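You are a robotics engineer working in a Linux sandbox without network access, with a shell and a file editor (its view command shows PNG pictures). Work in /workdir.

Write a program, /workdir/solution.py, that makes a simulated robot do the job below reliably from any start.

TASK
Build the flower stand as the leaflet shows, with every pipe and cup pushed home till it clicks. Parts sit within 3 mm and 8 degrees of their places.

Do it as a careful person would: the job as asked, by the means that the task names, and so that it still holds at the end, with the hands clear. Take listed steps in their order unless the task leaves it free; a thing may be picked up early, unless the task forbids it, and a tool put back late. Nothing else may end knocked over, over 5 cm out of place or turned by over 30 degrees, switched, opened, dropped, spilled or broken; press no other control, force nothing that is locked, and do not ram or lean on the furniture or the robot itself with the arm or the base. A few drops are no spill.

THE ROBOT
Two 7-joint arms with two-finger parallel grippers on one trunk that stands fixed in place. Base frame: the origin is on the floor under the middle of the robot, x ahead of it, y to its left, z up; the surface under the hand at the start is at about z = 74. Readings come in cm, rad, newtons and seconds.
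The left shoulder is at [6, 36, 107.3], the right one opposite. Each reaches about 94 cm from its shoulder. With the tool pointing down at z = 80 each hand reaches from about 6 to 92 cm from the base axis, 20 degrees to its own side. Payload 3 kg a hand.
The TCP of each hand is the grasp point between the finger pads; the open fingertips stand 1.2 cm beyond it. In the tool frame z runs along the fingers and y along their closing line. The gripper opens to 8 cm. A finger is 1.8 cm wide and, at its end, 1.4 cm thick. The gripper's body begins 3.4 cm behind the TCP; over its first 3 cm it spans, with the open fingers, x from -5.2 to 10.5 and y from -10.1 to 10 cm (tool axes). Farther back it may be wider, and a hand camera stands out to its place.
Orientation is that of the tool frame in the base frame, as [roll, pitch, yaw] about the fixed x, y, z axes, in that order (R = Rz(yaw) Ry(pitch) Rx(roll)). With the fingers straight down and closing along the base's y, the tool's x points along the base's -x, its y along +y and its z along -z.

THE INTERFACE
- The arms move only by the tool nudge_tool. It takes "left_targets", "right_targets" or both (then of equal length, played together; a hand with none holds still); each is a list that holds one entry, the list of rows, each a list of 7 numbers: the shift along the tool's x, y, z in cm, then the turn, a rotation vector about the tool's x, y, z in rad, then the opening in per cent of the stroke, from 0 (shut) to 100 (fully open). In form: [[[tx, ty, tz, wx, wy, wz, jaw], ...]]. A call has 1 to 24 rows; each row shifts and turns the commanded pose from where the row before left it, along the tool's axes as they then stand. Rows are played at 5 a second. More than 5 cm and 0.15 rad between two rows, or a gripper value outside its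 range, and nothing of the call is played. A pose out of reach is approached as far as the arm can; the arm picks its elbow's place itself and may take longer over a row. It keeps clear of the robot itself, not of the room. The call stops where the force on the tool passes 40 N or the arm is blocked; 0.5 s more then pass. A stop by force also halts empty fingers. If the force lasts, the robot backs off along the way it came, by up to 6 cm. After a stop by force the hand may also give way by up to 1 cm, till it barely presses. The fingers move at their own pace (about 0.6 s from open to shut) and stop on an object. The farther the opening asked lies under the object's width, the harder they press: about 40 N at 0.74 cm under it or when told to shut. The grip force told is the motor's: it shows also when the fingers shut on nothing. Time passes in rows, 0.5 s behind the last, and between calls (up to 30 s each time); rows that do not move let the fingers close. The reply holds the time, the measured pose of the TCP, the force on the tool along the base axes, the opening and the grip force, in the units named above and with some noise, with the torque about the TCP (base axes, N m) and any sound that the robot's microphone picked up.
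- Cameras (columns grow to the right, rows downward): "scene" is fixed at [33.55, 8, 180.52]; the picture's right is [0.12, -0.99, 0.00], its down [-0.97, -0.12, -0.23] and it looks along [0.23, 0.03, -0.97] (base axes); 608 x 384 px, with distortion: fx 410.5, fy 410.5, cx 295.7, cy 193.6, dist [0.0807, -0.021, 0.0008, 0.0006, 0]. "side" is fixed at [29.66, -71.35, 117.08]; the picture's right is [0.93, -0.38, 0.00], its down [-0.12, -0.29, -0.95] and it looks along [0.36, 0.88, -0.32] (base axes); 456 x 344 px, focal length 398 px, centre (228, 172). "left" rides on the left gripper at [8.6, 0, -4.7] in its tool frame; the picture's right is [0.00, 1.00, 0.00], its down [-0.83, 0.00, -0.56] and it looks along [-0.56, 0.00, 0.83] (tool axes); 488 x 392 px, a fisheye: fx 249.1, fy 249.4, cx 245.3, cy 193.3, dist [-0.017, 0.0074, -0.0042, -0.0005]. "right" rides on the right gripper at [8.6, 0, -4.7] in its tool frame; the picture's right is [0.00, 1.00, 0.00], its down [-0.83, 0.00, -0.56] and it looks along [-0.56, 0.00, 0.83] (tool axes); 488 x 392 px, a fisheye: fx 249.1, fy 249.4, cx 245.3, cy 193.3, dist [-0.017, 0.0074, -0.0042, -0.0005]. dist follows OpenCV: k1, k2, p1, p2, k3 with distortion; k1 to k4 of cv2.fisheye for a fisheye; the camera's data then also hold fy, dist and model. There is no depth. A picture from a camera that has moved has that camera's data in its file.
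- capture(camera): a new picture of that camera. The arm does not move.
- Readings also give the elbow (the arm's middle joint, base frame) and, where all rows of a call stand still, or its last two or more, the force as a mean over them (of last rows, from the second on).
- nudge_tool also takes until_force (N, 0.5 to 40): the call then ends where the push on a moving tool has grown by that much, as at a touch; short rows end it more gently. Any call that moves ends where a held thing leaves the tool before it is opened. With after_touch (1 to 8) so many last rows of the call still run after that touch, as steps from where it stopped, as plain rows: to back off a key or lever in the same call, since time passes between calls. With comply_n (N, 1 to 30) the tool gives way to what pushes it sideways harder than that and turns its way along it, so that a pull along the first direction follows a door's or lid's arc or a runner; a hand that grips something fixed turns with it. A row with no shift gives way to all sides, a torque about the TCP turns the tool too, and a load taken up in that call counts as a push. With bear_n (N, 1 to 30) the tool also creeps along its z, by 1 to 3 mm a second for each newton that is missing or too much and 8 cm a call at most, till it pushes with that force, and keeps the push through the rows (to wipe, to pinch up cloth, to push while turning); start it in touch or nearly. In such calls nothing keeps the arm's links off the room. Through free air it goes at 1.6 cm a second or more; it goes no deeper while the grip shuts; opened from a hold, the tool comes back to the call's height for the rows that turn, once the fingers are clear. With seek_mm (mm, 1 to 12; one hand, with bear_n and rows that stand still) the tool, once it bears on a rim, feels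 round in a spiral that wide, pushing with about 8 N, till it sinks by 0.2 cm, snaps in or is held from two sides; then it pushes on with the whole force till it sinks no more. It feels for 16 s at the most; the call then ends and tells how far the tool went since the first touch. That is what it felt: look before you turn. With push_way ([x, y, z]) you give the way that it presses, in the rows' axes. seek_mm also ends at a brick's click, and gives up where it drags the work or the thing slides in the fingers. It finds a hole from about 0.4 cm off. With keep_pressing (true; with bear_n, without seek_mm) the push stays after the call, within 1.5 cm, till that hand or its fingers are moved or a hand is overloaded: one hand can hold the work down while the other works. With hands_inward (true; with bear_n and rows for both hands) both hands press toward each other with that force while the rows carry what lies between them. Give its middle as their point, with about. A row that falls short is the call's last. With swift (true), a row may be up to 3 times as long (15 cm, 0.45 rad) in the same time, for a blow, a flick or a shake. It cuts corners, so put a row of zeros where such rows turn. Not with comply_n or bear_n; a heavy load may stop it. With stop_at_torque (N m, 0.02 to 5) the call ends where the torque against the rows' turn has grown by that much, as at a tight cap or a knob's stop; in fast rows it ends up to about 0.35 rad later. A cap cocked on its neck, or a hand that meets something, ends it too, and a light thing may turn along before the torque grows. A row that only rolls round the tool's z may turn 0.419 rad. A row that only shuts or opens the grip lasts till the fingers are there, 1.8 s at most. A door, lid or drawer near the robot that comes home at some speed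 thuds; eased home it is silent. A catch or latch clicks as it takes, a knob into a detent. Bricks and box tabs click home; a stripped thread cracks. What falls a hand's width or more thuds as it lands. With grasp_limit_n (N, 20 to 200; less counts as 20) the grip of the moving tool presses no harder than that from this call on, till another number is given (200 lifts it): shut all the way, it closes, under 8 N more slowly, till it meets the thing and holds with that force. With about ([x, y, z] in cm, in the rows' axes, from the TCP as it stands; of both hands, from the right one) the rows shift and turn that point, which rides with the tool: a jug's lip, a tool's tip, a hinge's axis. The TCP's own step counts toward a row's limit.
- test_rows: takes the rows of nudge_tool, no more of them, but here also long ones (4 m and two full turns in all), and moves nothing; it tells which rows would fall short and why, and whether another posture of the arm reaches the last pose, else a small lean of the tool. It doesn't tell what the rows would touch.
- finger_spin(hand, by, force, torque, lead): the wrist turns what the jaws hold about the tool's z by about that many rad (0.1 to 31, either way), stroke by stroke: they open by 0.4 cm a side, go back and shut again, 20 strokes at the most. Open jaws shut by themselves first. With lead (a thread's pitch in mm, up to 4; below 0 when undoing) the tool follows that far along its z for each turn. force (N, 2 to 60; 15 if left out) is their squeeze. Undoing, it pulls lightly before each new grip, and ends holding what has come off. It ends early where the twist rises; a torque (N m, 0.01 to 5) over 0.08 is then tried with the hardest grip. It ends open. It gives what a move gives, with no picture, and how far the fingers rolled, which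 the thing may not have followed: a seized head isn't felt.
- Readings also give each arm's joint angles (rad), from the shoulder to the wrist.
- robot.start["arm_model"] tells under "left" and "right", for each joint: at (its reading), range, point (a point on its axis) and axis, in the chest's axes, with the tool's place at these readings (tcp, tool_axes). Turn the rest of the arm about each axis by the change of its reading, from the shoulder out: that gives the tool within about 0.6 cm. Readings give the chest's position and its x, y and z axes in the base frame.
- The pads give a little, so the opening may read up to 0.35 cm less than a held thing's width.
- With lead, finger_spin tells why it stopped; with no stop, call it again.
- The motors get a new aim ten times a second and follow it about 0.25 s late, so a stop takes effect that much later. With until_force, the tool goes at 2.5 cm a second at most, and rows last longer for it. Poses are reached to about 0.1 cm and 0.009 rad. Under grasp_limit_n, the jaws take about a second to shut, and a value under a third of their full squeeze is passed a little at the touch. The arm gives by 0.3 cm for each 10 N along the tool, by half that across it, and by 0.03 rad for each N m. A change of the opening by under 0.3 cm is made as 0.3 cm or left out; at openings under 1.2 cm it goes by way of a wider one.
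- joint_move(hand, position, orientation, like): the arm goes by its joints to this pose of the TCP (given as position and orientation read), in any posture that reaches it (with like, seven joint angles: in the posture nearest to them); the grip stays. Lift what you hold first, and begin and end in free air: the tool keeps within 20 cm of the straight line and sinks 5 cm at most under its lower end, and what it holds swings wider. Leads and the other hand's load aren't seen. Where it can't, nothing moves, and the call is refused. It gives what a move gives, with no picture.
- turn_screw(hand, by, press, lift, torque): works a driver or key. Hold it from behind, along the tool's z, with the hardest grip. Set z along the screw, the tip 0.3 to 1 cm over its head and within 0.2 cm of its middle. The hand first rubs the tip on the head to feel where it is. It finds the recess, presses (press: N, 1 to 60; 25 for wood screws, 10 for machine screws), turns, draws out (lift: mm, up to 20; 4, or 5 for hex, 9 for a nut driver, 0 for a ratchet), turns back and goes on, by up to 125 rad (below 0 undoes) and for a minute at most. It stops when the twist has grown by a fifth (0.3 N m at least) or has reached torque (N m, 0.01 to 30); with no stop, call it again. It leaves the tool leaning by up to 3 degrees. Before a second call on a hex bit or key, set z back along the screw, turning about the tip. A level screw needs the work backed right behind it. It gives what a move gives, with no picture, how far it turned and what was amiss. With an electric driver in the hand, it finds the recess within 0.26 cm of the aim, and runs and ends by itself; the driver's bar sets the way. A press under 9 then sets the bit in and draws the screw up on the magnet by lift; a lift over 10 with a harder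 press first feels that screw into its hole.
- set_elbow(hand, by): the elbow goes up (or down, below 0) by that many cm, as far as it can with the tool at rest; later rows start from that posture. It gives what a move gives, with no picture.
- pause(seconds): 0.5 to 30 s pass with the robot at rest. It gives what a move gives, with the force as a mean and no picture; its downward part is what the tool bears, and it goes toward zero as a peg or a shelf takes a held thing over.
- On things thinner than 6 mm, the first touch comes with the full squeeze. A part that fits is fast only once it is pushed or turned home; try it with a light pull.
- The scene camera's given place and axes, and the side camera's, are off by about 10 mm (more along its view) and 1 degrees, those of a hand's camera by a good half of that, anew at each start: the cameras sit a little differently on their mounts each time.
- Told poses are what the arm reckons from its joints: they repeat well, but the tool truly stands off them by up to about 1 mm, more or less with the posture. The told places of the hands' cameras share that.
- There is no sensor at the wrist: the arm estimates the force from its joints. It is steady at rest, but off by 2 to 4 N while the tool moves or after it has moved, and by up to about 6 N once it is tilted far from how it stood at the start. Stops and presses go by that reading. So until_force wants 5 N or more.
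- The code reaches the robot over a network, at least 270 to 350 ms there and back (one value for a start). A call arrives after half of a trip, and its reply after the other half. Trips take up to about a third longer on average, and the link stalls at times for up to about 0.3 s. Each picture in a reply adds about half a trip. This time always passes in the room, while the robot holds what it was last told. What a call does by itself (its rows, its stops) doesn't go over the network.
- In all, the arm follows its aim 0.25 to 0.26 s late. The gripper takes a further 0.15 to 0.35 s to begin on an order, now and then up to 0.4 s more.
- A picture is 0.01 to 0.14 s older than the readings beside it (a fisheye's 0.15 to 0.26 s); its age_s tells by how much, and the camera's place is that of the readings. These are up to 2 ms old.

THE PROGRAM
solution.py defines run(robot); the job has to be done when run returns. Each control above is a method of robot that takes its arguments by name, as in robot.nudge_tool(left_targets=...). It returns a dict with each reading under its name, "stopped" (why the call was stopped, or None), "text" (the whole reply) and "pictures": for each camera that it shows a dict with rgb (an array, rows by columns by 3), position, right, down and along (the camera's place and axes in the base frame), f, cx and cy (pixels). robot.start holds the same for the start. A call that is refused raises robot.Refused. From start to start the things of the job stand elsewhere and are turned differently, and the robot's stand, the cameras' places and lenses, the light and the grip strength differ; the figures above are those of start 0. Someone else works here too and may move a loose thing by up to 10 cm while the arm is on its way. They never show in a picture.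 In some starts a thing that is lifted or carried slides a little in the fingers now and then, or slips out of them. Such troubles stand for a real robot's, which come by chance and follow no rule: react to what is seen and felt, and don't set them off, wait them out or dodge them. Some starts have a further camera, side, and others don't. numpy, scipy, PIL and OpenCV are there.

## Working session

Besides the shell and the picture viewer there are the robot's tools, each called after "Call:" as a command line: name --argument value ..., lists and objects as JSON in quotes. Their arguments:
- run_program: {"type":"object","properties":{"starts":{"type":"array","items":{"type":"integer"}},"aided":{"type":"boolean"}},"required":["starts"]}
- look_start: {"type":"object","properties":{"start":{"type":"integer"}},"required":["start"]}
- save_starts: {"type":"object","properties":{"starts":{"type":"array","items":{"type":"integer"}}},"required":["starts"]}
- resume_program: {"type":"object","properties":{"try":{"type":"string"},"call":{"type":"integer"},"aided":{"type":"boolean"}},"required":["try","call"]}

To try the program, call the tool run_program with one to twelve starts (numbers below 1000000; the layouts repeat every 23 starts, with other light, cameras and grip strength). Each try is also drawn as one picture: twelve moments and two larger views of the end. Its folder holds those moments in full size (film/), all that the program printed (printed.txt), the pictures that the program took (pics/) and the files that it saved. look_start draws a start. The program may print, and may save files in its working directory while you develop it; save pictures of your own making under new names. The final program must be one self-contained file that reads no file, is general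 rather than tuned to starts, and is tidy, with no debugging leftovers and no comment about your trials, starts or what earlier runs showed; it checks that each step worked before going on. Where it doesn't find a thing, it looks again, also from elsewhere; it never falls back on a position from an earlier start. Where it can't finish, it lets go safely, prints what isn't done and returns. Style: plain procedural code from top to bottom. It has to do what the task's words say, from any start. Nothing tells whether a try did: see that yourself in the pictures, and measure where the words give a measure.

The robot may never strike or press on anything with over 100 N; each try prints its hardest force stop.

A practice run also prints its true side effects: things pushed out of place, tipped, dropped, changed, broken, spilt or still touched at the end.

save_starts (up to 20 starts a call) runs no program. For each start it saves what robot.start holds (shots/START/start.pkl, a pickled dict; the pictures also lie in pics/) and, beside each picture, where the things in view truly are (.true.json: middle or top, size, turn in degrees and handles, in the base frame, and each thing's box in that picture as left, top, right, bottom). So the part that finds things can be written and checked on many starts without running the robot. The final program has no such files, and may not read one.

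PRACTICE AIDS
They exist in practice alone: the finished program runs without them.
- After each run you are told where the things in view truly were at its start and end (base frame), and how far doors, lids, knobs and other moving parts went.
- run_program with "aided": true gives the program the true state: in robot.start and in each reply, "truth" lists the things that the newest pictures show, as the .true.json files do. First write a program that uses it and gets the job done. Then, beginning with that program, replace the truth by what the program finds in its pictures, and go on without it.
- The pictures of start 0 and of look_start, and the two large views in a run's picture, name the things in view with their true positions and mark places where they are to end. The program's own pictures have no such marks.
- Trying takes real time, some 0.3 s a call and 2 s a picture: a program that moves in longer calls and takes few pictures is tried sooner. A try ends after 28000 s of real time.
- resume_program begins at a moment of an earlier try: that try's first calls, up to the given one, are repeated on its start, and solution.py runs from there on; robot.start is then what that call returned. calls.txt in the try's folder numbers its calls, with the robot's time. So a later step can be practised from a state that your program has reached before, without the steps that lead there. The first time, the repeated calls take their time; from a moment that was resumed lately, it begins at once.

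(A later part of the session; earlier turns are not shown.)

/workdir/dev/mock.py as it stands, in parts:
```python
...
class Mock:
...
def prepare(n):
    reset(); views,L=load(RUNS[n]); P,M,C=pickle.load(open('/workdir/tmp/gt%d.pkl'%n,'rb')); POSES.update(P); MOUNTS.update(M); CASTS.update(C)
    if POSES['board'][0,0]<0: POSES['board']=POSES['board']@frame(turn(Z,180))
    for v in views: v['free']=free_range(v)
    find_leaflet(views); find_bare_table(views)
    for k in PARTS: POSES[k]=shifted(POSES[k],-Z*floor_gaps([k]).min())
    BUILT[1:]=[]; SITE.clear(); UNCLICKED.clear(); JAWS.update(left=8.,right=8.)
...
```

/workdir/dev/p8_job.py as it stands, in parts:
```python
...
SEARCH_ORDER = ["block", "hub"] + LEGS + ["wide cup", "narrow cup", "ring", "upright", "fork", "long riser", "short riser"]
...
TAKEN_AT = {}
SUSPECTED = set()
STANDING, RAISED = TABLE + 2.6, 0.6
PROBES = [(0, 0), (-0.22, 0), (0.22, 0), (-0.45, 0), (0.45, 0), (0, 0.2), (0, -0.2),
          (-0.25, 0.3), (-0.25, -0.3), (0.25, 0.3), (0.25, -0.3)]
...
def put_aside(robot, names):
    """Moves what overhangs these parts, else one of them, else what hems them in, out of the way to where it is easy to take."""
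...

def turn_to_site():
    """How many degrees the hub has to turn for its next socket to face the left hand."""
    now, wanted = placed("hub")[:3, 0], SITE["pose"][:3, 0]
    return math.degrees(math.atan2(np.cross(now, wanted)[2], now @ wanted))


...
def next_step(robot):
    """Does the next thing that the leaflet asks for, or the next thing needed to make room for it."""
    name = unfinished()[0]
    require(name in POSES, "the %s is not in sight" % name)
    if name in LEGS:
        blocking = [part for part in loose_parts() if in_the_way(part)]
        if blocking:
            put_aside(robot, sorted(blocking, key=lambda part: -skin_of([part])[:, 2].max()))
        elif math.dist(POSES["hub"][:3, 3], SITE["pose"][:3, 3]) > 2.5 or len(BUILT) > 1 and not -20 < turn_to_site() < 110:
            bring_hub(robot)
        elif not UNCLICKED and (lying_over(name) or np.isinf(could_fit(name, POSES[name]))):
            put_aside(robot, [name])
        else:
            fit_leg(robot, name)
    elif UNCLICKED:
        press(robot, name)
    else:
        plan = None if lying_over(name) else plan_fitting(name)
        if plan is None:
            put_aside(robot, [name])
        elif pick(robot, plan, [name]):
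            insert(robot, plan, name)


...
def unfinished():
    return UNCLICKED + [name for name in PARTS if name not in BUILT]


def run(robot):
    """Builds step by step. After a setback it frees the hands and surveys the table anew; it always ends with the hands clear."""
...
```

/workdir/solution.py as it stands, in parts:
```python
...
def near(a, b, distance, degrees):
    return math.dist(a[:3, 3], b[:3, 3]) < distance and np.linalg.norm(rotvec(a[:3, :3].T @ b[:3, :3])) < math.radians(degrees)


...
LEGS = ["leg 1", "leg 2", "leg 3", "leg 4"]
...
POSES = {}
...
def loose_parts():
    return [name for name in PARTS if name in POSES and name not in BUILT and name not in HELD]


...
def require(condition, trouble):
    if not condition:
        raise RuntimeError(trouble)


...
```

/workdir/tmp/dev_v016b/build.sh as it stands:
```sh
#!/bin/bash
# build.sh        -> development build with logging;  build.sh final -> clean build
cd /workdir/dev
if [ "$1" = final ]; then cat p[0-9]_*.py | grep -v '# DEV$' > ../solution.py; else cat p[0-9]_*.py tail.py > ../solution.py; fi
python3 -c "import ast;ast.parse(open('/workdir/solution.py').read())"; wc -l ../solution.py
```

Call:
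run_program --starts '[300,303,308,310,311,312,316,317,320,321,331,339]'

```text
start 300: the program ran to its end; ended at 1111 s after 527 calls; force stops 0; side effects: none; picture: runs/022_start300/film.png
truly, at the start (base frame, cm): five-way pipe hub middle [52.7, -6.6, 77.7], turned -175.0 degrees; iron ring weight middle [72.2, 13.7, 75.9], turned -110.0 degrees; stand leg middle [54.0, 31.6, 76.6], turned 0.0 degrees; stand leg middle [60.2, 31.6, 76.6], turned 0.0 degrees; stand leg middle [66.4, 31.6, 76.6], turned 0.0 degrees; stand leg middle [72.6, 31.6, 76.6], turned 0.0 degrees; grey upright pipe middle [59.6, -9.0, 76.1], turned -179.0 degrees; pipe fork middle [80.2, -22.8, 78.9], turned -5.0 degrees; long thick riser middle [48.6, 5.4, 75.9], turned -118.0 degrees; short thin riser middle [66.0, -38.0, 75.0], turned -144.0 degrees; wide flower cup middle [51.5, 14.1, 77.5], turned 71.0 degrees; narrow flower cup middle [52.3, -40.1, 75.5], turned 158.0 degrees; notched wooden rest middle [63.3, 28.2, 75.6], turned -90.0 degrees; drilled wooden block middle [66.0, -22.0, 75.7], turned -90.0 degrees; pipe work board middle [66.0, 5.0, 74.4], turned -90.0 degrees
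truly, at the end (base frame, cm): five-way pipe hub middle [69.9, 4.7, 77.7], turned 92.0 degrees; iron ring weight middle [69.9, 4.7, 79.1], turned -102.0 degrees; stand leg middle [77.6, 5.0, 76.6], turned -88.0 degrees; stand leg middle [70.2, -3.0, 76.6], turned -178.0 degrees; stand leg middle [62.2, 4.4, 76.6], turned 92.0 degrees; stand leg middle [69.6, 12.4, 76.6], turned 2.0 degrees; grey upright pipe middle [69.9, 4.7, 83.4], turned 159.0 degrees; pipe fork middle [69.8, 4.7, 90.3], turned 3.0 degrees; long thick riser middle [64.4, 4.5, 97.4], turned -113.0 degrees; short thin riser middle [75.4, 5.0, 95.8], turned -95.0 degrees; wide flower cup middle [64.4, 4.5, 103.1], turned 52.0 degrees; narrow flower cup middle [75.4, 5.0, 99.9], turned -178.0 degrees
Putting the upright aside.
Putting the ring aside.
Setback: the right arm stopped in row 21 (right hand): the held thing left the tool; the commanded pose is now the measured one.
Putting the long riser aside.
Setback: the right arm stopped in row 6 (right hand): the held thing left the tool; the commanded pose is now the measured one.
The flower stand is built.

start 303: the program ran to its end; ended at 867 s after 413 calls; force stops 0; side effects: none; picture: runs/022_start303/film.png
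truly, at the start (base frame, cm): five-way pipe hub middle [44.8, 3.5, 77.7], turned 3.0 degrees; iron ring weight middle [72.1, 12.0, 75.9], turned -108.0 degrees; stand leg middle [49.0, 31.6, 76.6], turned 0.0 degrees; stand leg middle [55.2, 31.6, 76.6], turned 0.0 degrees; stand leg middle [61.4, 31.6, 76.6], turned 0.0 degrees; stand leg middle [67.6, 31.6, 76.6], turned 0.0 degrees; grey upright pipe middle [58.1, -40.0, 75.2], turned 85.0 degrees; pipe fork middle [68.1, -6.0, 76.3], turned -21.0 degrees; long thick riser middle [47.8, -34.4, 75.8], turned -12.0 degrees; short thin riser middle [64.2, -37.2, 75.0], turned -110.0 degrees; wide flower cup middle [54.5, 4.9, 77.5], turned -123.0 degrees; narrow flower cup middle [64.8, 2.2, 76.4], turned -85.0 degrees; notched wooden rest middle [58.3, 28.2, 75.6], turned -90.0 degrees; pipe work board middle [61.0, 5.0, 74.4], turned -90.0 degrees; drilled wooden block middle [61.0, -22.0, 75.7], turned -90.0 degrees; red lead middle [71.7, -49.5, 74.3]
truly, at the end (base frame, cm): five-way pipe hub middle [61.3, 4.7, 77.7], turned -92.0 degrees; iron ring weight middle [61.4, 4.8, 79.1], turned 103.0 degrees; stand leg middle [69.0, 4.5, 76.6], turned -92.0 degrees; stand leg middle [61.1, -3.0, 76.6], turned 178.0 degrees; stand leg middle [53.6, 5.0, 76.6], turned 89.0 degrees; stand leg middle [61.5, 12.4, 76.6], turned -2.0 degrees; grey upright pipe middle [61.3, 4.7, 83.4], turned 81.0 degrees; pipe fork middle [61.2, 4.7, 90.3], turned -2.0 degrees; long thick riser middle [55.8, 4.9, 97.4], turned -44.0 degrees; short thin riser middle [66.8, 4.5, 95.8], turned 128.0 degrees; wide flower cup middle [55.8, 4.9, 103.1], turned 39.0 degrees; narrow flower cup middle [66.8, 4.5, 99.9], turned -146.0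 degrees; red lead middle [71.7, -49.5, 74.3]; white lead middle [71.7, -64.5, 74.3]; notched wooden rest middle [58.3, 28.2, 75.6], turned -90.0 degrees
Putting the wide cup aside.
Putting the narrow cup aside.
Putting the fork aside.
Putting the ring aside.
The flower stand is built.

start 308: the program ran to its end; ended at 1366 s after 729 calls; force stops 0; side effects: none; picture: runs/022_start308/film.png
truly, at the start (base frame, cm): five-way pipe hub middle [43.8, -6.1, 77.7], turned -71.0 degrees; iron ring weight middle [60.3, 15.5, 75.9], turned -40.0 degrees; stand leg middle [44.0, 31.6, 76.6], turned 0.0 degrees; stand leg middle [50.2, 31.6, 76.6], turned 0.0 degrees; stand leg middle [56.4, 31.6, 76.6], turned 0.0 degrees; stand leg middle [62.6, 31.6, 76.6], turned 0.0 degrees; grey upright pipe middle [40.9, -36.1, 75.6], turned 21.0 degrees; pipe fork middle [66.0, -20.9, 78.9], turned -90.0 degrees; long thick riser middle [61.4, -35.6, 75.2], turned -95.0 degrees; short thin riser middle [51.3, -10.4, 75.9], turned 68.0 degrees; wide flower cup middle [60.6, -37.8, 76.6], turned -150.0 degrees; narrow flower cup middle [57.2, -9.7, 76.4], turned 81.0 degrees; notched wooden rest middle [53.3, 28.2, 75.6], turned -90.0 degrees; drilled wooden block middle [56.0, -22.0, 75.7], turned -90.0 degrees; red lead middle [66.7, -49.5, 74.3]; pipe work board middle [56.0, 5.0, 74.4], turned -90.0 degrees
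truly, at the end (base frame, cm): five-way pipe hub middle [54.1, 8.4, 77.7], turned -119.0 degrees; iron ring weight middle [54.1, 8.3, 79.1], turned -84.0 degrees; stand leg middle [60.8, 4.6, 76.6], turned -119.0 degrees; stand leg middle [50.3, 1.6, 76.6], turned 151.0 degrees; stand leg middle [47.4, 12.2, 76.6], turned 61.0 degrees; stand leg middle [57.9, 15.1, 76.6], turned -29.0 degrees; grey upright pipe middle [54.1, 8.4, 83.4], turned -50.0 degrees; pipe fork middle [54.0, 8.4, 90.3], turned -29.0 degrees; long thick riser middle [49.3, 11.1, 97.4], turned 103.0 degrees; short thin riser middle [58.9, 5.7, 95.8], turned -40.0 degrees; wide flower cup middle [49.3, 11.1, 103.1], turned -56.0 degrees; narrow flower cup middle [58.9, 5.7, 99.9], turned -136.0 degrees; red lead middle [66.7, -49.5, 74.3]; white lead middle [66.7, -64.5, 74.3]; notched wooden rest middle [53.3, 28.2, 75.6], turned -90.0 degrees
I do not see the long riser.
Putting the ring aside.
Setback: the long riser is not in sight.
I do not see the long riser.
Setback: the long riser is not in sight.
I do not see the long riser.
Setback: the long riser is not in sight.
I do not see the long riser.
Setback: the long riser is not in sight.
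I do not see the long riser.
Setback: the long riser is not in sight.
I do not see the long riser.
Setback: the long riser is not in sight.
Putting the wide cup aside.
Putting the narrow cup aside.
Putting the wide cup aside.
Pushing the short riser into the open.
Putting the short riser aside.
The flower stand is built.

start 310: the program ran to its end; ended at 911 s after 437 calls; force stops 0; side effects: none; picture: runs/022_start310/film.png
truly, at the start (base frame, cm): five-way pipe hub middle [78.9, 10.0, 77.7], turned 94.0 degrees; iron ring weight middle [94.4, 30.4, 75.7], turned -176.0 degrees; stand leg middle [64.0, 31.6, 76.6], turned 0.0 degrees; stand leg middle [70.2, 31.6, 76.6], turned 0.0 degrees; stand leg middle [76.4, 31.6, 76.6], turned 0.0 degrees; stand leg middle [82.6, 31.6, 76.6], turned 0.0 degrees; grey upright pipe middle [76.8, -1.7, 76.1], turned 79.0 degrees; pipe fork middle [84.9, -5.4, 76.3], turned 5.0 degrees; long thick riser middle [74.5, 2.9, 76.1], turned 103.0 degrees; short thin riser middle [62.7, 0.8, 75.9], turned -75.0 degrees; wide flower cup middle [69.5, -39.9, 76.6], turned -74.0 degrees; narrow flower cup middle [80.3, -35.9, 75.5], turned -111.0 degrees; notched wooden rest middle [73.3, 28.2, 75.6], turned -90.0 degrees; drilled wooden block middle [76.0, -22.0, 75.7], turned -90.0 degrees; pipe work board middle [76.0, 5.0, 74.4], turned -90.0 degrees
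truly, at the end (base frame, cm): five-way pipe hub middle [72.1, 8.2, 77.7], turned -28.0 degrees; iron ring weight middle [72.2, 8.2, 79.1], turned -101.0 degrees; stand leg middle [68.5, 1.4, 76.6], turned 152.0 degrees; stand leg middle [78.9, 4.6, 76.6], turned -118.0 degrees; stand leg middle [65.3, 11.9, 76.6], turned 62.0 degrees; stand leg middle [75.8, 15.1, 76.6], turned -28.0 degrees; grey upright pipe middle [72.1, 8.2, 83.4], turned -62.0 degrees; pipe fork middle [72.2, 8.2, 90.3], turned 153.0 degrees; long thick riser middle [77.0, 5.7, 97.4], turned 65.0 degrees; short thin riser middle [67.3, 10.8, 95.8], turned -139.0 degrees; wide flower cup middle [77.0, 5.7, 103.1], turned -54.0 degrees; narrow flower cup middle [67.3, 10.8, 99.9], turned 152.0 degrees
Putting the long riser aside.
Putting the upright aside.
Putting the long riser aside.
Putting the long riser aside.
Putting the short riser aside.
Putting the fork aside.
The flower stand is built.

start 311: the program ran to its end; ended at 921 s after 461 calls; force stops 0; side effects: none; picture: runs/022_start311/film.png
truly, at the start (base frame, cm): five-way pipe hub middle [36.3, 9.7, 77.2], turned -81.0 degrees; iron ring weight middle [66.8, -3.9, 75.9], turned 15.0 degrees; stand leg middle [44.0, 31.6, 76.6], turned 0.0 degrees; stand leg middle [50.2, 31.6, 76.6], turned 0.0 degrees; stand leg middle [56.4, 31.6, 76.6], turned 0.0 degrees; stand leg middle [62.6, 31.6, 76.6], turned 0.0 degrees; grey upright pipe middle [53.8, 11.3, 76.1], turned -63.0 degrees; pipe fork middle [66.0, -20.9, 78.9], turned -90.0 degrees; long thick riser middle [39.1, 2.3, 75.9], turned -122.0 degrees; short thin riser middle [51.5, -36.9, 75.0], turned -105.0 degrees; wide flower cup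 middle [46.8, -10.3, 77.5], turned -75.0 degrees; narrow flower cup middle [53.7, 1.3, 76.4], turned 61.0 degrees; drilled wooden block middle [56.0, -22.0, 75.7], turned -90.0 degrees; notched wooden rest middle [53.3, 28.2, 75.6], turned -90.0 degrees; pipe work board middle [56.0, 5.0, 74.4], turned -90.0 degrees; flower stand leaflet middle [85.6, 2.5, 87.3], turned -87.0 degrees
truly, at the end (base frame, cm): five-way pipe hub middle [58.5, 5.8, 77.7], turned -179.0 degrees; iron ring weight middle [58.4, 5.8, 79.1], turned 76.0 degrees; stand leg middle [66.2, 6.0, 76.6], turned -89.0 degrees; stand leg middle [58.6, -1.9, 76.6], turned -179.0 degrees; stand leg middle [50.7, 5.6, 76.6], turned 91.0 degrees; stand leg middle [58.3, 13.5, 76.6], turned 2.0 degrees; grey upright pipe middle [58.4, 5.8, 83.4], turned -24.0 degrees; pipe fork middle [58.4, 5.9, 90.3], turned -88.0 degrees; long thick riser middle [58.3, 11.3, 97.4], turned -53.0 degrees; short thin riser middle [58.6, 0.3, 95.8], turned -27.0 degrees; wide flower cup middle [58.3, 11.3, 103.1], turned 159.0 degrees; narrow flower cup middle [58.6, 0.3, 99.9], turned 136.0 degrees; red lead middle [66.7, -49.5, 74.3]; white lead middle [66.7, -64.5, 74.3]; notched wooden rest middle [53.3, 28.2, 75.6], turned -90.0 degrees
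Putting the narrow cup aside.
Putting the wide cup aside.
Putting the upright aside.
Setback: the left arm stopped in row 24 (left hand): the held thing left the tool; the commanded pose is now the measured one.
Putting the ring aside.
Putting the upright aside.
The flower stand is built.

start 312: the program ran to its end; ended at 1088 s after 529 calls; force stops 1, the hardest at 40 N; side effects: none; picture: runs/022_start312/film.png
truly, at the start (base frame, cm): five-way pipe hub middle [65.0, 2.2, 77.7], turned 120.0 degrees; iron ring weight middle [78.6, -0.5, 75.9], turned 0.0 degrees; stand leg middle [54.0, 16.6, 76.6], turned 0.0 degrees; stand leg middle [60.2, 16.6, 76.6], turned 0.0 degrees; stand leg middle [66.4, 16.6, 76.6], turned 0.0 degrees; stand leg middle [72.6, 16.6, 76.6], turned 0.0 degrees; grey upright pipe middle [57.1, -7.6, 76.1], turned -3.0 degrees; pipe fork middle [84.2, -34.4, 76.2], turned 36.0 degrees; long thick riser middle [63.2, -17.1, 76.1], turned -34.0 degrees; short thin riser middle [46.7, -28.0, 75.0], turned -170.0 degrees; wide flower cup middle [55.1, -20.3, 77.5], turned -66.0 degrees; narrow flower cup middle [48.1, -35.4, 76.0], turned -88.0 degrees; notched wooden rest middle [63.3, 13.2, 75.6], turned -90.0 degrees; drilled wooden block middle [66.0, -37.0, 75.7], turned -90.0 degrees; pipe work board middle [66.0, -10.0, 74.4], turned -90.0 degrees
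truly, at the end (base frame, cm): five-way pipe hub middle [62.2, -9.0, 77.7], turned 1.0 degrees; iron ring weight middle [62.1, -9.0, 79.1], turned -6.0 degrees; stand leg middle [69.9, -8.9, 76.6], turned -89.0 degrees; stand leg middle [62.3, -16.7, 76.6], turned -179.0 degrees; stand leg middle [54.4, -9.2, 76.6], turned 91.0 degrees; stand leg middle [62.0, -1.3, 76.6], turned 1.0 degrees; grey upright pipe middle [62.2, -9.0, 83.4], turned -33.0 degrees; pipe fork middle [62.1, -9.0, 90.3], turned 1.0 degrees; long thick riser middle [56.7, -9.2, 97.4], turned 21.0 degrees; short thin riser middle [67.7, -8.9, 95.8], turned 34.0 degrees; wide flower cup middle [56.7, -9.2, 103.1], turned 116.0 degrees; narrow flower cup middle [67.7, -8.9, 99.9], turned -14.0 degrees; drilled wooden block middle [66.0, -37.0, 75.7], turned -90.0 degrees
Putting the wide cup aside.
Putting the long riser aside.
Putting the upright aside.
Setback: the left arm stopped in row 1 (left hand): the force on the tool passed its limit at 40 N (the readings are from after the stop); the commanded pose is now the measured one.
Putting the fork aside.
Putting the fork aside.
Setback: the left arm stopped in row 10 (left hand): the held thing left the tool; the commanded pose is now the measured one.
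The flower stand is built.

start 316: the program ran to its end; ended at 918 s after 429 calls; force stops 0; side effects: none; picture: runs/022_start316/film.png
truly, at the start (base frame, cm): five-way pipe hub middle [71.9, -2.3, 77.7], turned 8.0 degrees; iron ring weight middle [83.1, 1.0, 75.9], turned 136.0 degrees; stand leg middle [59.0, 26.6, 76.6], turned 0.0 degrees; stand leg middle [65.2, 26.6, 76.6], turned 0.0 degrees; stand leg middle [71.4, 26.6, 76.6], turned 0.0 degrees; stand leg middle [77.6, 26.6, 76.6], turned 0.0 degrees; grey upright pipe middle [64.6, -14.3, 76.1], turned 56.0 degrees; pipe fork middle [85.4, -12.3, 76.3], turned 91.0 degrees; long thick riser middle [54.6, -41.4, 75.2], turned -161.0 degrees; short thin riser middle [57.9, -0.3, 75.9], turned 119.0 degrees; wide flower cup middle [56.9, -44.1, 76.6], turned -179.0 degrees; narrow flower cup middle [67.2, -8.8, 76.4], turned -7.0 degrees; drilled wooden block middle [71.0, -27.0, 75.7], turned -90.0 degrees; notched wooden rest middle [68.3, 23.2, 75.6], turned -90.0 degrees; pipe work board middle [71.0, 0.0, 74.4], turned -90.0 degrees
truly, at the end (base frame, cm): five-way pipe hub middle [71.3, 0.9, 77.7], turned -90.0 degrees; iron ring weight middle [71.3, 0.9, 79.1], turned 92.0 degrees; stand leg middle [79.0, 0.9, 76.6], turned -89.0 degrees; stand leg middle [71.3, -6.9, 76.6], turned -179.0 degrees; stand leg middle [63.6, 0.8, 76.6], turned 91.0 degrees; stand leg middle [71.2, 8.6, 76.6], turned 1.0 degrees; grey upright pipe middle [71.3, 0.9, 83.4], turned -54.0 degrees; pipe fork middle [71.4, 0.9, 90.3], turned -180.0 degrees; long thick riser middle [76.8, 0.9, 97.4], turned 140.0 degrees; short thin riser middle [65.8, 0.9, 95.8], turned 126.0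 degrees; wide flower cup middle [76.8, 0.9, 103.1], turned -163.0 degrees; narrow flower cup middle [65.8, 0.9, 99.9], turned 106.0 degrees
Putting the narrow cup aside.
Putting the short riser aside.
Putting the ring aside.
Putting the fork aside.
Putting the wide cup aside.
The flower stand is built.

start 317: the program ran to its end; ended at 805 s after 387 calls; force stops 0; side effects: none; picture: runs/022_start317/film.png
truly, at the start (base frame, cm): five-way pipe hub middle [67.0, 17.3, 77.7], turned -89.0 degrees; iron ring weight middle [86.8, 7.2, 75.9], turned 17.0 degrees; stand leg middle [64.0, 36.6, 76.6], turned 0.0 degrees; stand leg middle [70.2, 36.6, 76.6], turned 0.0 degrees; stand leg middle [76.4, 36.6, 76.6], turned 0.0 degrees; stand leg middle [82.6, 36.6, 76.6], turned 0.0 degrees; grey upright pipe middle [58.1, -20.6, 75.8], turned 129.0 degrees; pipe fork middle [87.7, -3.7, 76.3], turned -34.0 degrees; long thick riser middle [59.7, -7.3, 76.0], turned -94.0 degrees; short thin riser middle [59.2, -14.0, 75.9], turned -130.0 degrees; wide flower cup middle [63.6, -33.3, 76.6], turned -59.0 degrees; narrow flower cup middle [67.3, -0.5, 76.4], turned 164.0 degrees; drilled wooden block middle [76.0, -17.0, 75.7], turned -90.0 degrees; notched wooden rest middle [73.3, 33.2, 75.6], turned -90.0 degrees; pipe work board middle [76.0, 10.0, 74.4], turned -90.0 degrees
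truly, at the end (base frame, cm): five-way pipe hub middle [72.1, 11.0, 77.7], turned 179.0 degrees; iron ring weight middle [72.1, 11.0, 79.1], turned 170.0 degrees; stand leg middle [79.8, 11.0, 76.6], turned -91.0 degrees; stand leg middle [72.0, 3.3, 76.6], turned 179.0 degrees; stand leg middle [64.4, 11.1, 76.6], turned 90.0 degrees; stand leg middle [72.2, 18.8, 76.6], turned -1.0 degrees; grey upright pipe middle [72.1, 11.0, 83.4], turned 156.0 degrees; pipe fork middle [72.1, 10.9, 90.3], turned 90.0 degrees; long thick riser middle [72.1, 5.5, 97.4], turned -171.0 degrees; short thin riser middle [72.2, 16.5, 95.8], turned -132.0 degrees; wide flower cup middle [72.1, 5.5, 103.1], turned -65.0 degrees; narrow flower cup middle [72.2, 16.5, 99.9], turned 80.0 degrees
Putting the narrow cup aside.
Putting the ring aside.
The flower stand is built.

start 320: the program ran to its end; ended at 888 s after 427 calls; force stops 0; side effects: none; picture: runs/022_start320/film.png
truly, at the start (base frame, cm): five-way pipe hub middle [51.6, 23.3, 77.3], turned 114.0 degrees; iron ring weight middle [85.4, 43.0, 75.9], turned 152.0 degrees; stand leg middle [59.0, 36.6, 76.6], turned 0.0 degrees; stand leg middle [65.2, 36.6, 76.6], turned 0.0 degrees; stand leg middle [71.4, 36.6, 76.6], turned 0.0 degrees; stand leg middle [77.6, 36.6, 76.6], turned 0.0 degrees; grey upright pipe middle [56.1, -13.3, 76.1], turned -14.0 degrees; pipe fork middle [81.5, -2.5, 76.3], turned 163.0 degrees; long thick riser middle [71.7, 11.3, 76.1], turned -1.0 degrees; short thin riser middle [55.9, -23.8, 75.9], turned 128.0 degrees; wide flower cup middle [59.8, 5.6, 77.5], turned 86.0 degrees; narrow flower cup middle [67.2, 6.8, 76.4], turned 57.0 degrees; drilled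 wooden block middle [71.0, -17.0, 75.7], turned -90.0 degrees; notched wooden rest middle [68.3, 33.2, 75.6], turned -90.0 degrees; pipe work board middle [71.0, 10.0, 74.4], turned -90.0 degrees
truly, at the end (base frame, cm): five-way pipe hub middle [71.1, 9.8, 77.7], turned 93.0 degrees; iron ring weight middle [71.1, 9.8, 79.1], turned 170.0 degrees; stand leg middle [78.8, 10.2, 76.6], turned -87.0 degrees; stand leg middle [71.5, 2.1, 76.6], turned -177.0 degrees; stand leg middle [63.4, 9.4, 76.6], turned 93.0 degrees; stand leg middle [70.7, 17.5, 76.6], turned 3.0 degrees; grey upright pipe middle [71.1, 9.8, 83.4], turned -75.0 degrees; pipe fork middle [71.1, 9.7, 90.3], turned 93.0 degrees; long thick riser middle [71.4, 4.3, 97.4], turned 83.0 degrees; short thin riser middle [70.8, 15.3, 95.8], turned -107.0 degrees; wide flower cup middle [71.4, 4.3, 103.1], turned -75.0 degrees; narrow flower cup middle [70.8, 15.3, 99.9], turned 76.0 degrees
Putting the wide cup aside.
Putting the narrow cup aside.
Putting the long riser aside.
Putting the fork aside.
The flower stand is built.

start 321: the program ran to its end; ended at 865 s after 415 calls; force stops 0; side effects: none; picture: runs/022_start321/film.png
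truly, at the start (base frame, cm): five-way pipe hub middle [60.9, 3.0, 77.7], turned -172.0 degrees; iron ring weight middle [72.2, 5.2, 75.9], turned -8.0 degrees; stand leg middle [49.0, 21.6, 76.6], turned 0.0 degrees; stand leg middle [55.2, 21.6, 76.6], turned 0.0 degrees; stand leg middle [61.4, 21.6, 76.6], turned 0.0 degrees; stand leg middle [67.6, 21.6, 76.6], turned 0.0 degrees; grey upright pipe middle [46.0, -36.5, 76.1], turned -171.0 degrees; pipe fork middle [71.1, -15.3, 76.3], turned -21.0 degrees; long thick riser middle [58.9, -48.0, 75.2], turned -128.0 degrees; short thin riser middle [53.2, -49.1, 75.0], turned -82.0 degrees; wide flower cup middle [57.0, -16.4, 77.5], turned -33.0 degrees; narrow flower cup middle [45.7, -18.8, 76.4], turned 35.0 degrees; notched wooden rest middle [58.3, 18.2, 75.6], turned -90.0 degrees; pipe work board middle [61.0, -5.0, 74.4], turned -90.0 degrees; drilled wooden block middle [61.0, -32.0, 75.7], turned -90.0 degrees; flower stand leaflet middle [91.6, -5.9, 87.3], turned -84.0 degrees
truly, at the end (base frame, cm): five-way pipe hub middle [56.8, -0.5, 77.7], turned 57.0 degrees; iron ring weight middle [56.8, -0.5, 79.1], turned -47.0 degrees; stand leg middle [63.3, -4.7, 76.6], turned -122.0 degrees; stand leg middle [52.6, -7.0, 76.6], turned 147.0 degrees; stand leg middle [60.9, 6.0, 76.6], turned -32.0 degrees; stand leg middle [50.2, 3.6, 76.6], turned 57.0 degrees; grey upright pipe middle [56.8, -0.5, 83.4], turned 152.0 degrees; pipe fork middle [56.8, -0.4, 90.3], turned -123.0 degrees; long thick riser middle [59.7, 4.1, 97.4], turned 92.0 degrees; short thin riser middle [53.8, -5.1, 95.8], turned 143.0 degrees; wide flower cup middle [59.8, 4.1, 103.1], turned 4.0 degrees; narrow flower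 cup middle [53.8, -5.1, 99.9], turned 114.0 degrees; drilled wooden block middle [61.0, -32.0, 75.7], turned -90.0 degrees; red lead middle [71.7, -59.5, 74.3]
Putting the wide cup aside.
Putting the ring aside.
Putting the upright aside.
Putting the short riser aside.
Putting the short riser aside.
The flower stand is built.

start 331: the program ran to its end; ended at 1060 s after 534 calls; force stops 0; side effects: none; picture: runs/022_start331/film.png
truly, at the start (base frame, cm): five-way pipe hub middle [43.8, -6.1, 77.7], turned -71.0 degrees; iron ring weight middle [60.3, 15.5, 75.9], turned -40.0 degrees; stand leg middle [44.0, 31.6, 76.6], turned 0.0 degrees; stand leg middle [50.2, 31.6, 76.6], turned 0.0 degrees; stand leg middle [56.4, 31.6, 76.6], turned 0.0 degrees; stand leg middle [62.6, 31.6, 76.6], turned 0.0 degrees; grey upright pipe middle [40.9, -36.1, 75.6], turned 21.0 degrees; pipe fork middle [66.0, -20.9, 78.9], turned -90.0 degrees; long thick riser middle [61.4, -35.6, 75.2], turned -95.0 degrees; short thin riser middle [51.3, -10.4, 75.9], turned 68.0 degrees; wide flower cup middle [60.6, -37.8, 76.6], turned -150.0 degrees; narrow flower cup middle [57.2, -9.7, 76.4], turned 81.0 degrees; notched wooden rest middle [53.3, 28.2, 75.6], turned -90.0 degrees; pipe work board middle [56.0, 5.0, 74.4], turned -90.0 degrees; drilled wooden block middle [56.0, -22.0, 75.7], turned -90.0 degrees; red lead middle [66.7, -49.5, 74.3]
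truly, at the end (base frame, cm): five-way pipe hub middle [54.0, 8.2, 77.7], turned -119.0 degrees; iron ring weight middle [54.0, 8.2, 79.1], turned 161.0 degrees; stand leg middle [60.8, 4.4, 76.6], turned -119.0 degrees; stand leg middle [50.3, 1.4, 76.6], turned 151.0 degrees; stand leg middle [47.3, 12.0, 76.6], turned 61.0 degrees; stand leg middle [57.8, 14.9, 76.6], turned -29.0 degrees; grey upright pipe middle [54.0, 8.2, 83.4], turned -114.0 degrees; pipe fork middle [53.9, 8.2, 90.3], turned -29.0 degrees; long thick riser middle [49.2, 10.8, 97.4], turned 64.0 degrees; short thin riser middle [58.9, 5.5, 95.8], turned 34.0 degrees; wide flower cup middle [49.2, 10.8, 103.1], turned -16.0 degrees; narrow flower cup middle [58.8, 5.5, 99.9], turned -121.0 degrees; red lead middle [66.7, -49.5, 74.3]; white lead middle [66.7, -64.5, 74.3]; notched wooden rest middle [53.3, 28.2, 75.6], turned -90.0 degrees
Putting the ring aside.
Setback: the left arm stopped in row 24 (left hand): the held thing left the tool; the commanded pose is now the measured one.
Setback: the left arm stopped in row 1 (left hand): the held thing left the tool; the commanded pose is now the measured one.
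Setback: the right arm stopped in row 13 (right hand): the held thing left the tool; the commanded pose is now the measured one.
Putting the wide cup aside.
Putting the narrow cup aside.
Pushing the short riser into the open.
The flower stand is built.

start 339: the program ran to its end; ended at 956 s after 453 calls; force stops 0; side effects: none; picture: runs/022_start339/film.png
truly, at the start (base frame, cm): five-way pipe hub middle [71.9, -2.3, 77.7], turned 8.0 degrees; iron ring weight middle [83.1, 1.0, 75.9], turned 136.0 degrees; stand leg middle [59.0, 26.6, 76.6], turned 0.0 degrees; stand leg middle [65.2, 26.6, 76.6], turned 0.0 degrees; stand leg middle [71.4, 26.6, 76.6], turned 0.0 degrees; stand leg middle [77.6, 26.6, 76.6], turned 0.0 degrees; grey upright pipe middle [64.6, -14.3, 76.1], turned 56.0 degrees; pipe fork middle [85.4, -12.3, 76.3], turned 91.0 degrees; long thick riser middle [54.6, -41.4, 75.2], turned -161.0 degrees; short thin riser middle [57.9, -0.3, 75.9], turned 119.0 degrees; wide flower cup middle [56.9, -44.1, 76.6], turned -179.0 degrees; narrow flower cup middle [67.2, -8.8, 76.4], turned -7.0 degrees; notched wooden rest middle [68.3, 23.2, 75.6], turned -90.0 degrees; drilled wooden block middle [71.0, -27.0, 75.7], turned -90.0 degrees; pipe work board middle [71.0, 0.0, 74.4], turned -90.0 degrees
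truly, at the end (base frame, cm): five-way pipe hub middle [71.3, 1.0, 77.7], turned -89.0 degrees; iron ring weight middle [71.3, 1.0, 79.1], turned -85.0 degrees; stand leg middle [79.0, 1.1, 76.6], turned -89.0 degrees; stand leg middle [71.4, -6.7, 76.6], turned -179.0 degrees; stand leg middle [63.5, 0.9, 76.6], turned 91.0 degrees; stand leg middle [71.1, 8.7, 76.6], turned 1.0 degrees; grey upright pipe middle [71.3, 1.0, 83.4], turned -62.0 degrees; pipe fork middle [71.3, 0.9, 90.3], turned 91.0 degrees; long thick riser middle [71.4, -4.5, 97.4], turned 122.0 degrees; short thin riser middle [71.1, 6.5, 95.8], turned 149.0 degrees; wide flower cup middle [71.4, -4.5, 103.1], turned 35.0 degrees; narrow flower cup middle [71.1, 6.5, 99.9], turned 54.0 degrees
Putting the narrow cup aside.
Putting the short riser aside.
Putting the ring aside.
Putting the fork aside.
Putting the wide cup aside.
Putting the long riser aside.
The flower stand is built.
```

```bash
cd /workdir; cd runs/022_start312; awk '{printf "%s:%s:%s ", $1,$2,substr($4,1,3)}' calls.txt | tr ' ' '\n' | sed -n '120,290p' | tr '\n' ' '; echo; grep -i -n 'stop\|force' calls.txt | head; ls pics | grep png | sed 's/.png//' | sed -n '24,66p' | tr '\n' ' '; ls film | tr '\n' ' '
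```

```text
120:244.3:nud 121:244.7:cap 122:245.3:tes 123:247.6:nud 124:248.0:cap 125:248.6:tes 126:250.9:nud 127:251.3:cap 128:251.9:tes 129:254.7:nud 130:255.2:tes 131:258.0:nud 132:258.4:cap 133:259.1:tes 134:261.3:nud 135:261.7:cap 136:262.3:tes 137:264.6:nud 138:264.9:cap 139:265.6:tes 140:267.8:nud 141:268.2:cap 142:268.9:tes 143:270.9:nud 144:271.3:cap 145:271.9:tes 146:274.0:nud 147:274.4:cap 148:291.4:tes 149:293.7:nud 150:294.1:cap 151:299.1:nud 152:299.4:cap 153:302.0:nud 154:304.1:nud 155:304.5:tes 156:306.6:nud 157:306.9:cap 158:311.1:nud 159:313.8:nud 160:315.5:nud 161:317.6:nud 162:318.4:tes 163:324.1:nud 164:324.5:tes 165:328.9:nud 166:329.4:cap 167:333.8:nud 168:334.2:cap 169:336.3:nud 170:338.0:nud 171:339.5:nud 172:340.1:tes 173:344.0:nud 174:344.4:cap 175:349.0:nud 176:349.3:cap 177:351.4:nud 178:353.4:nud 179:354.2:tes 180:356.7:nud 181:357.0:cap 182:360.0:nud 183:360.4:cap 184:362.3:nud 185:365.4:nud 186:367.4:nud 187:373.2:nud 188:374.9:nud 189:376.3:nud 190:377.8:nud 191:379.4:nud 192:381.5:nud 193:383.2:nud 194:384.8:nud 195:386.9:nud 196:387.8:tes 197:392.9:nud 198:393.7:tes 199:397.6:nud 200:397.9:cap 201:402.3:nud 202:402.7:cap 203:404.6:nud 204:409.8:nud 205:410.6:tes 206:414.5:nud 207:414.9:cap 208:419.4:nud 209:419.8:cap 210:421.3:nud 211:422.8:nud 212:424.9:nud 213:425.2:tes 214:427.3:nud 215:427.6:cap 216:430.6:nud 217:430.9:cap 218:432.6:nud 219:435.7:nud 220:437.6:nud 221:443.2:nud 222:444.9:nud 223:447.0:nud 224:448.7:nud 225:450.4:nud 226:452.4:nud 227:453.3:tes 228:458.5:nud 229:459.4:tes 230:463.4:nud 231:463.8:cap 232:468.1:nud 233:468.5:cap 234:470.0:nud 235:471.6:nud 236:476.9:nud 237:477.7:tes 238:481.9:nud 239:482.3:cap 240:486.9:nud 241:487.3:cap 242:489.3:nud 243:491.0:nud 244:493.1:nud 245:493.5:tes 246:495.6:nud 247:496.0:cap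 248:499.1:nud 249:499.4:cap 250:501.2:nud 251:504.1:nud 252:506.3:nud 253:511.7:nud 254:513.4:nud 255:514.9:nud 256:516.3:nud 257:518.0:nud 258:520.1:nud 259:521.7:nud 260:523.4:nud 261:525.4:nud 262:526.3:tes 263:531.4:nud 264:532.3:tes 265:536.5:nud 266:536.9:cap 267:541.3:nud 268:541.6:cap 269:543.7:nud 270:549.0:nud 271:549.8:tes 272:554.2:nud 273:554.6:cap 274:559.0:nud 275:559.4:cap 276:561.4:nud 277:563.5:nud 278:563.9:tes 279:566.2:nud 280:566.5:cap 281:569.7:nud 282:570.1:cap 283:571.8:nud 284:574.7:nud 285:576.8:nud 286:582.2:nud 287:583.9:nud 288:585.4:nud 289:586.6:nud 290:588.3:nud 
095_left 106_right 109_right 115_right 126_left 128_left 137_right 141_right 144_right 147_right 150_right 154_right 159_left 162_left 166_left 169_left 172_left 175_left 179_left 181_left 186_left 197_right 199_right 206_left 208_left 213_left 215_left 234_right 237_right 242_left 244_left 251_left 253_left 268_right 270_right 277_left 279_left 285_left 287_left 306_right 308_right 313_left 315_left 00_0s.png 01_39s.png 02_88s.png 03_135s.png 04_189s.png 05_265s.png 06_344s.png 07_477s.png 08_665s.png 09_870s.png 10_969s.png 11_1088s.png 
```

```bash
cd /workdir; awk '{printf "%s:%s:%s ", $1,$2,substr($4,1,3)}' runs/022_start312/calls.txt | tr ' ' '\n' | sed -n '84,120p' | tr '\n' ' '; python3 - <<'E'
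import cv2,numpy as np,glob
ims=[]
for n in ('115_right','126_left','128_left','137_right','144_right','162_left','179_left','181_left'):
    im=cv2.resize(cv2.imread('runs/022_start312/pics/%s.png'%n),(440,354)); cv2.putText(im,n,(10,25),0,.7,(0,255,255),2); ims.append(im)
cv2.imwrite('tmp/a.png',np.vstack([np.hstack(ims[:4]),np.hstack(ims[4:])]))
E
```

```text
84:169.8:tes 85:174.3:nud 86:174.7:cap 87:179.2:nud 88:179.6:cap 89:182.0:nud 90:184.1:nud 91:184.4:tes 92:189.3:nud 93:189.7:cap 94:194.1:nud 95:196.8:nud 96:198.5:nud 97:200.6:nud 98:203.1:tes 99:207.7:nud 100:208.1:tes 101:213.1:nud 102:213.5:cap 103:218.1:nud 104:218.4:cap 105:220.8:nud 106:222.5:nud 107:224.6:nud 108:225.0:tes 109:230.3:nud 110:230.7:tes 111:234.5:nud 112:234.8:cap 113:235.6:tes 114:237.8:nud 115:238.3:cap 116:238.9:tes 117:241.1:nud 118:241.5:cap 119:242.1:tes 120:244.3:nud 
```

View /workdir/tmp/a.png

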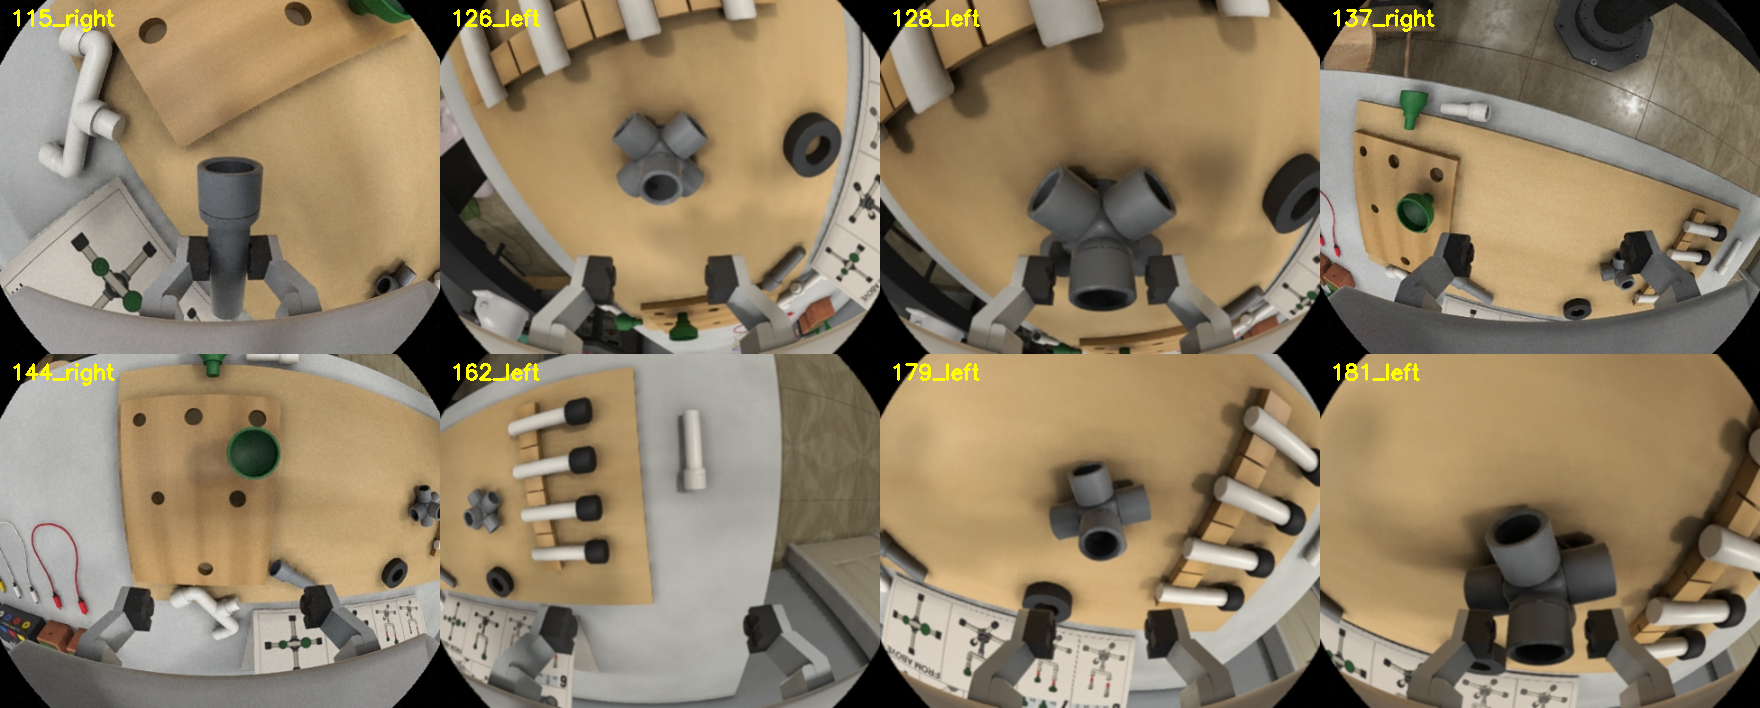

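```bash
cd /workdir; ls runs/022_start308/pics | grep png | sed 's/.png//' | head -20 | tr '\n' ' '; python3 - <<'E'
import cv2,numpy as np,glob
fs=sorted(f for f in glob.glob('runs/022_start308/pics/*_right.png'))
ims=[]
for f in fs[4:8]:
    im=cv2.resize(cv2.imread(f),(440,354)); cv2.putText(im,f.split('/')[-1],(10,25),0,.7,(0,0,255),2); ims.append(im)
cv2.imwrite('tmp/a.png',np.hstack(ims))
E
```

```text
000_left 000_right 000_scene 000_side 003_right 007_left 013_right 017_right 020_right 024_right 027_right 031_right 037_left 040_left 044_left 047_left 051_left 054_left 062_right 065_right 
```

View /workdir/tmp/a.png

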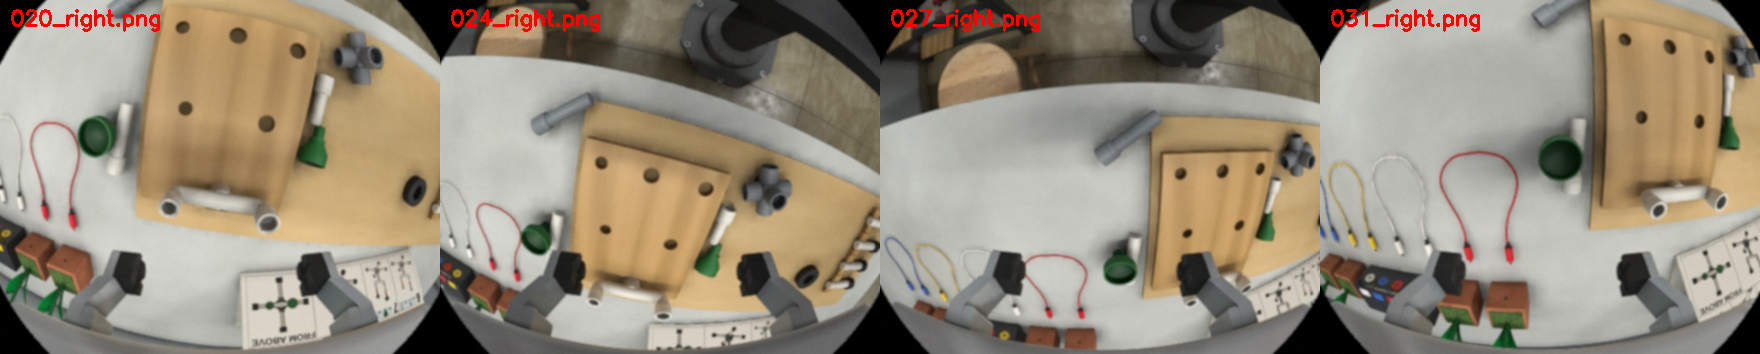

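```bash
cd /workdir; export OMP_NUM_THREADS=1; python3 - <<'E'
p='dev/p8_job.py'
s=open(p).read()
for old,new in [
('''SUSPECTED = set()
''','''SUSPECTED = set()
MISSED = []
'''),
('''def turn_to_site():''','''def clear_view(robot, name):
    """Once looking again has not shown a part, puts aside one that may hide it, another one each time."""
    screens = [part for part in SEARCH_ORDER if part in loose_parts() and part not in LEGS]
    MISSED.append(name)
    if screens and MISSED.count(name) > 1:
        put_aside(robot, [screens[(MISSED.count(name) - 2) % len(screens)]])


def turn_to_site():'''),
('''    name = unfinished()[0]
    require(name in POSES, "the %s is not in sight" % name)
''','''    name = unfinished()[0]
    if name not in POSES:
        clear_view(robot, name)
    require(name in POSES, "the %s is not in sight" % name)
''')]:
    assert s.count(old)==1,old
    s=s.replace(old,new)
open(p,'w').write(s)
E
cat > tmp/hide.py <<'E'
exec(open('/workdir/dev/mock.py').read().split("if __name__")[0])
MOST_SETBACKS=12; VERB=False
n,lost,cover=int(sys.argv[1]),sys.argv[2],sys.argv[3]
prepare(n); SUM=[]; true=POSES.pop(lost); was=POSES[cover].copy() if cover in POSES else None
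_s=survey
def survey(robot):
    _s(robot)
    if was is not None and lost not in POSES and not near(POSES[cover],was,1,5): POSES[lost]=true
run(Mock(n))
E
(timeout 280 python3 tmp/hide.py 9 "long riser" "wide cup" | tr '\n' '|' > tmp/h1.txt 2>&1 &  timeout 560 python3 tmp/hide.py 3 "long riser" nothing | tr '\n' '|' > tmp/h2.txt 2>&1; wait); cat tmp/h1.txt; echo; cat tmp/h2.txt; echo; dev/build.sh final; python3 tmp/unused.py | tail -2; cp solution.py tmp/final_v023.py
```

```text
Putting the ring aside.|Setback: the long riser is not in sight.|Putting the wide cup aside.|Setback: the long riser is not in sight.|Putting the narrow cup aside.|Pushing the short riser into the open.|The flower stand is built.|
Putting the narrow cup aside.|Putting the ring aside.|Setback: the long riser is not in sight.|Putting the wide cup aside.|Setback: the long riser is not in sight.|Putting the narrow cup aside.|Setback: the long riser is not in sight.|Putting the short riser aside.|Setback: the long riser is not in sight.|Putting the wide cup aside.|Setback: the long riser is not in sight.|Putting the narrow cup aside.|Setback: the long riser is not in sight.|Putting the short riser aside.|Setback: the long riser is not in sight.|Putting the wide cup aside.|Setback: the long riser is not in sight.|Putting the narrow cup aside.|Setback: the long riser is not in sight.|Putting the short riser aside.|Setback: the long riser is not in sight.|Putting the wide cup aside.|Setback: the long riser is not in sight.|Putting the narrow cup aside.|Setback: the long riser is not in sight.|Putting the short riser aside.|Setback: the long riser is not in sight.|Not done: long riser, short riser, wide cup, narrow cup.|
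1981 ../solution.py
lines 1982 >140 0 >120 92 max 135
no docstring: []
```

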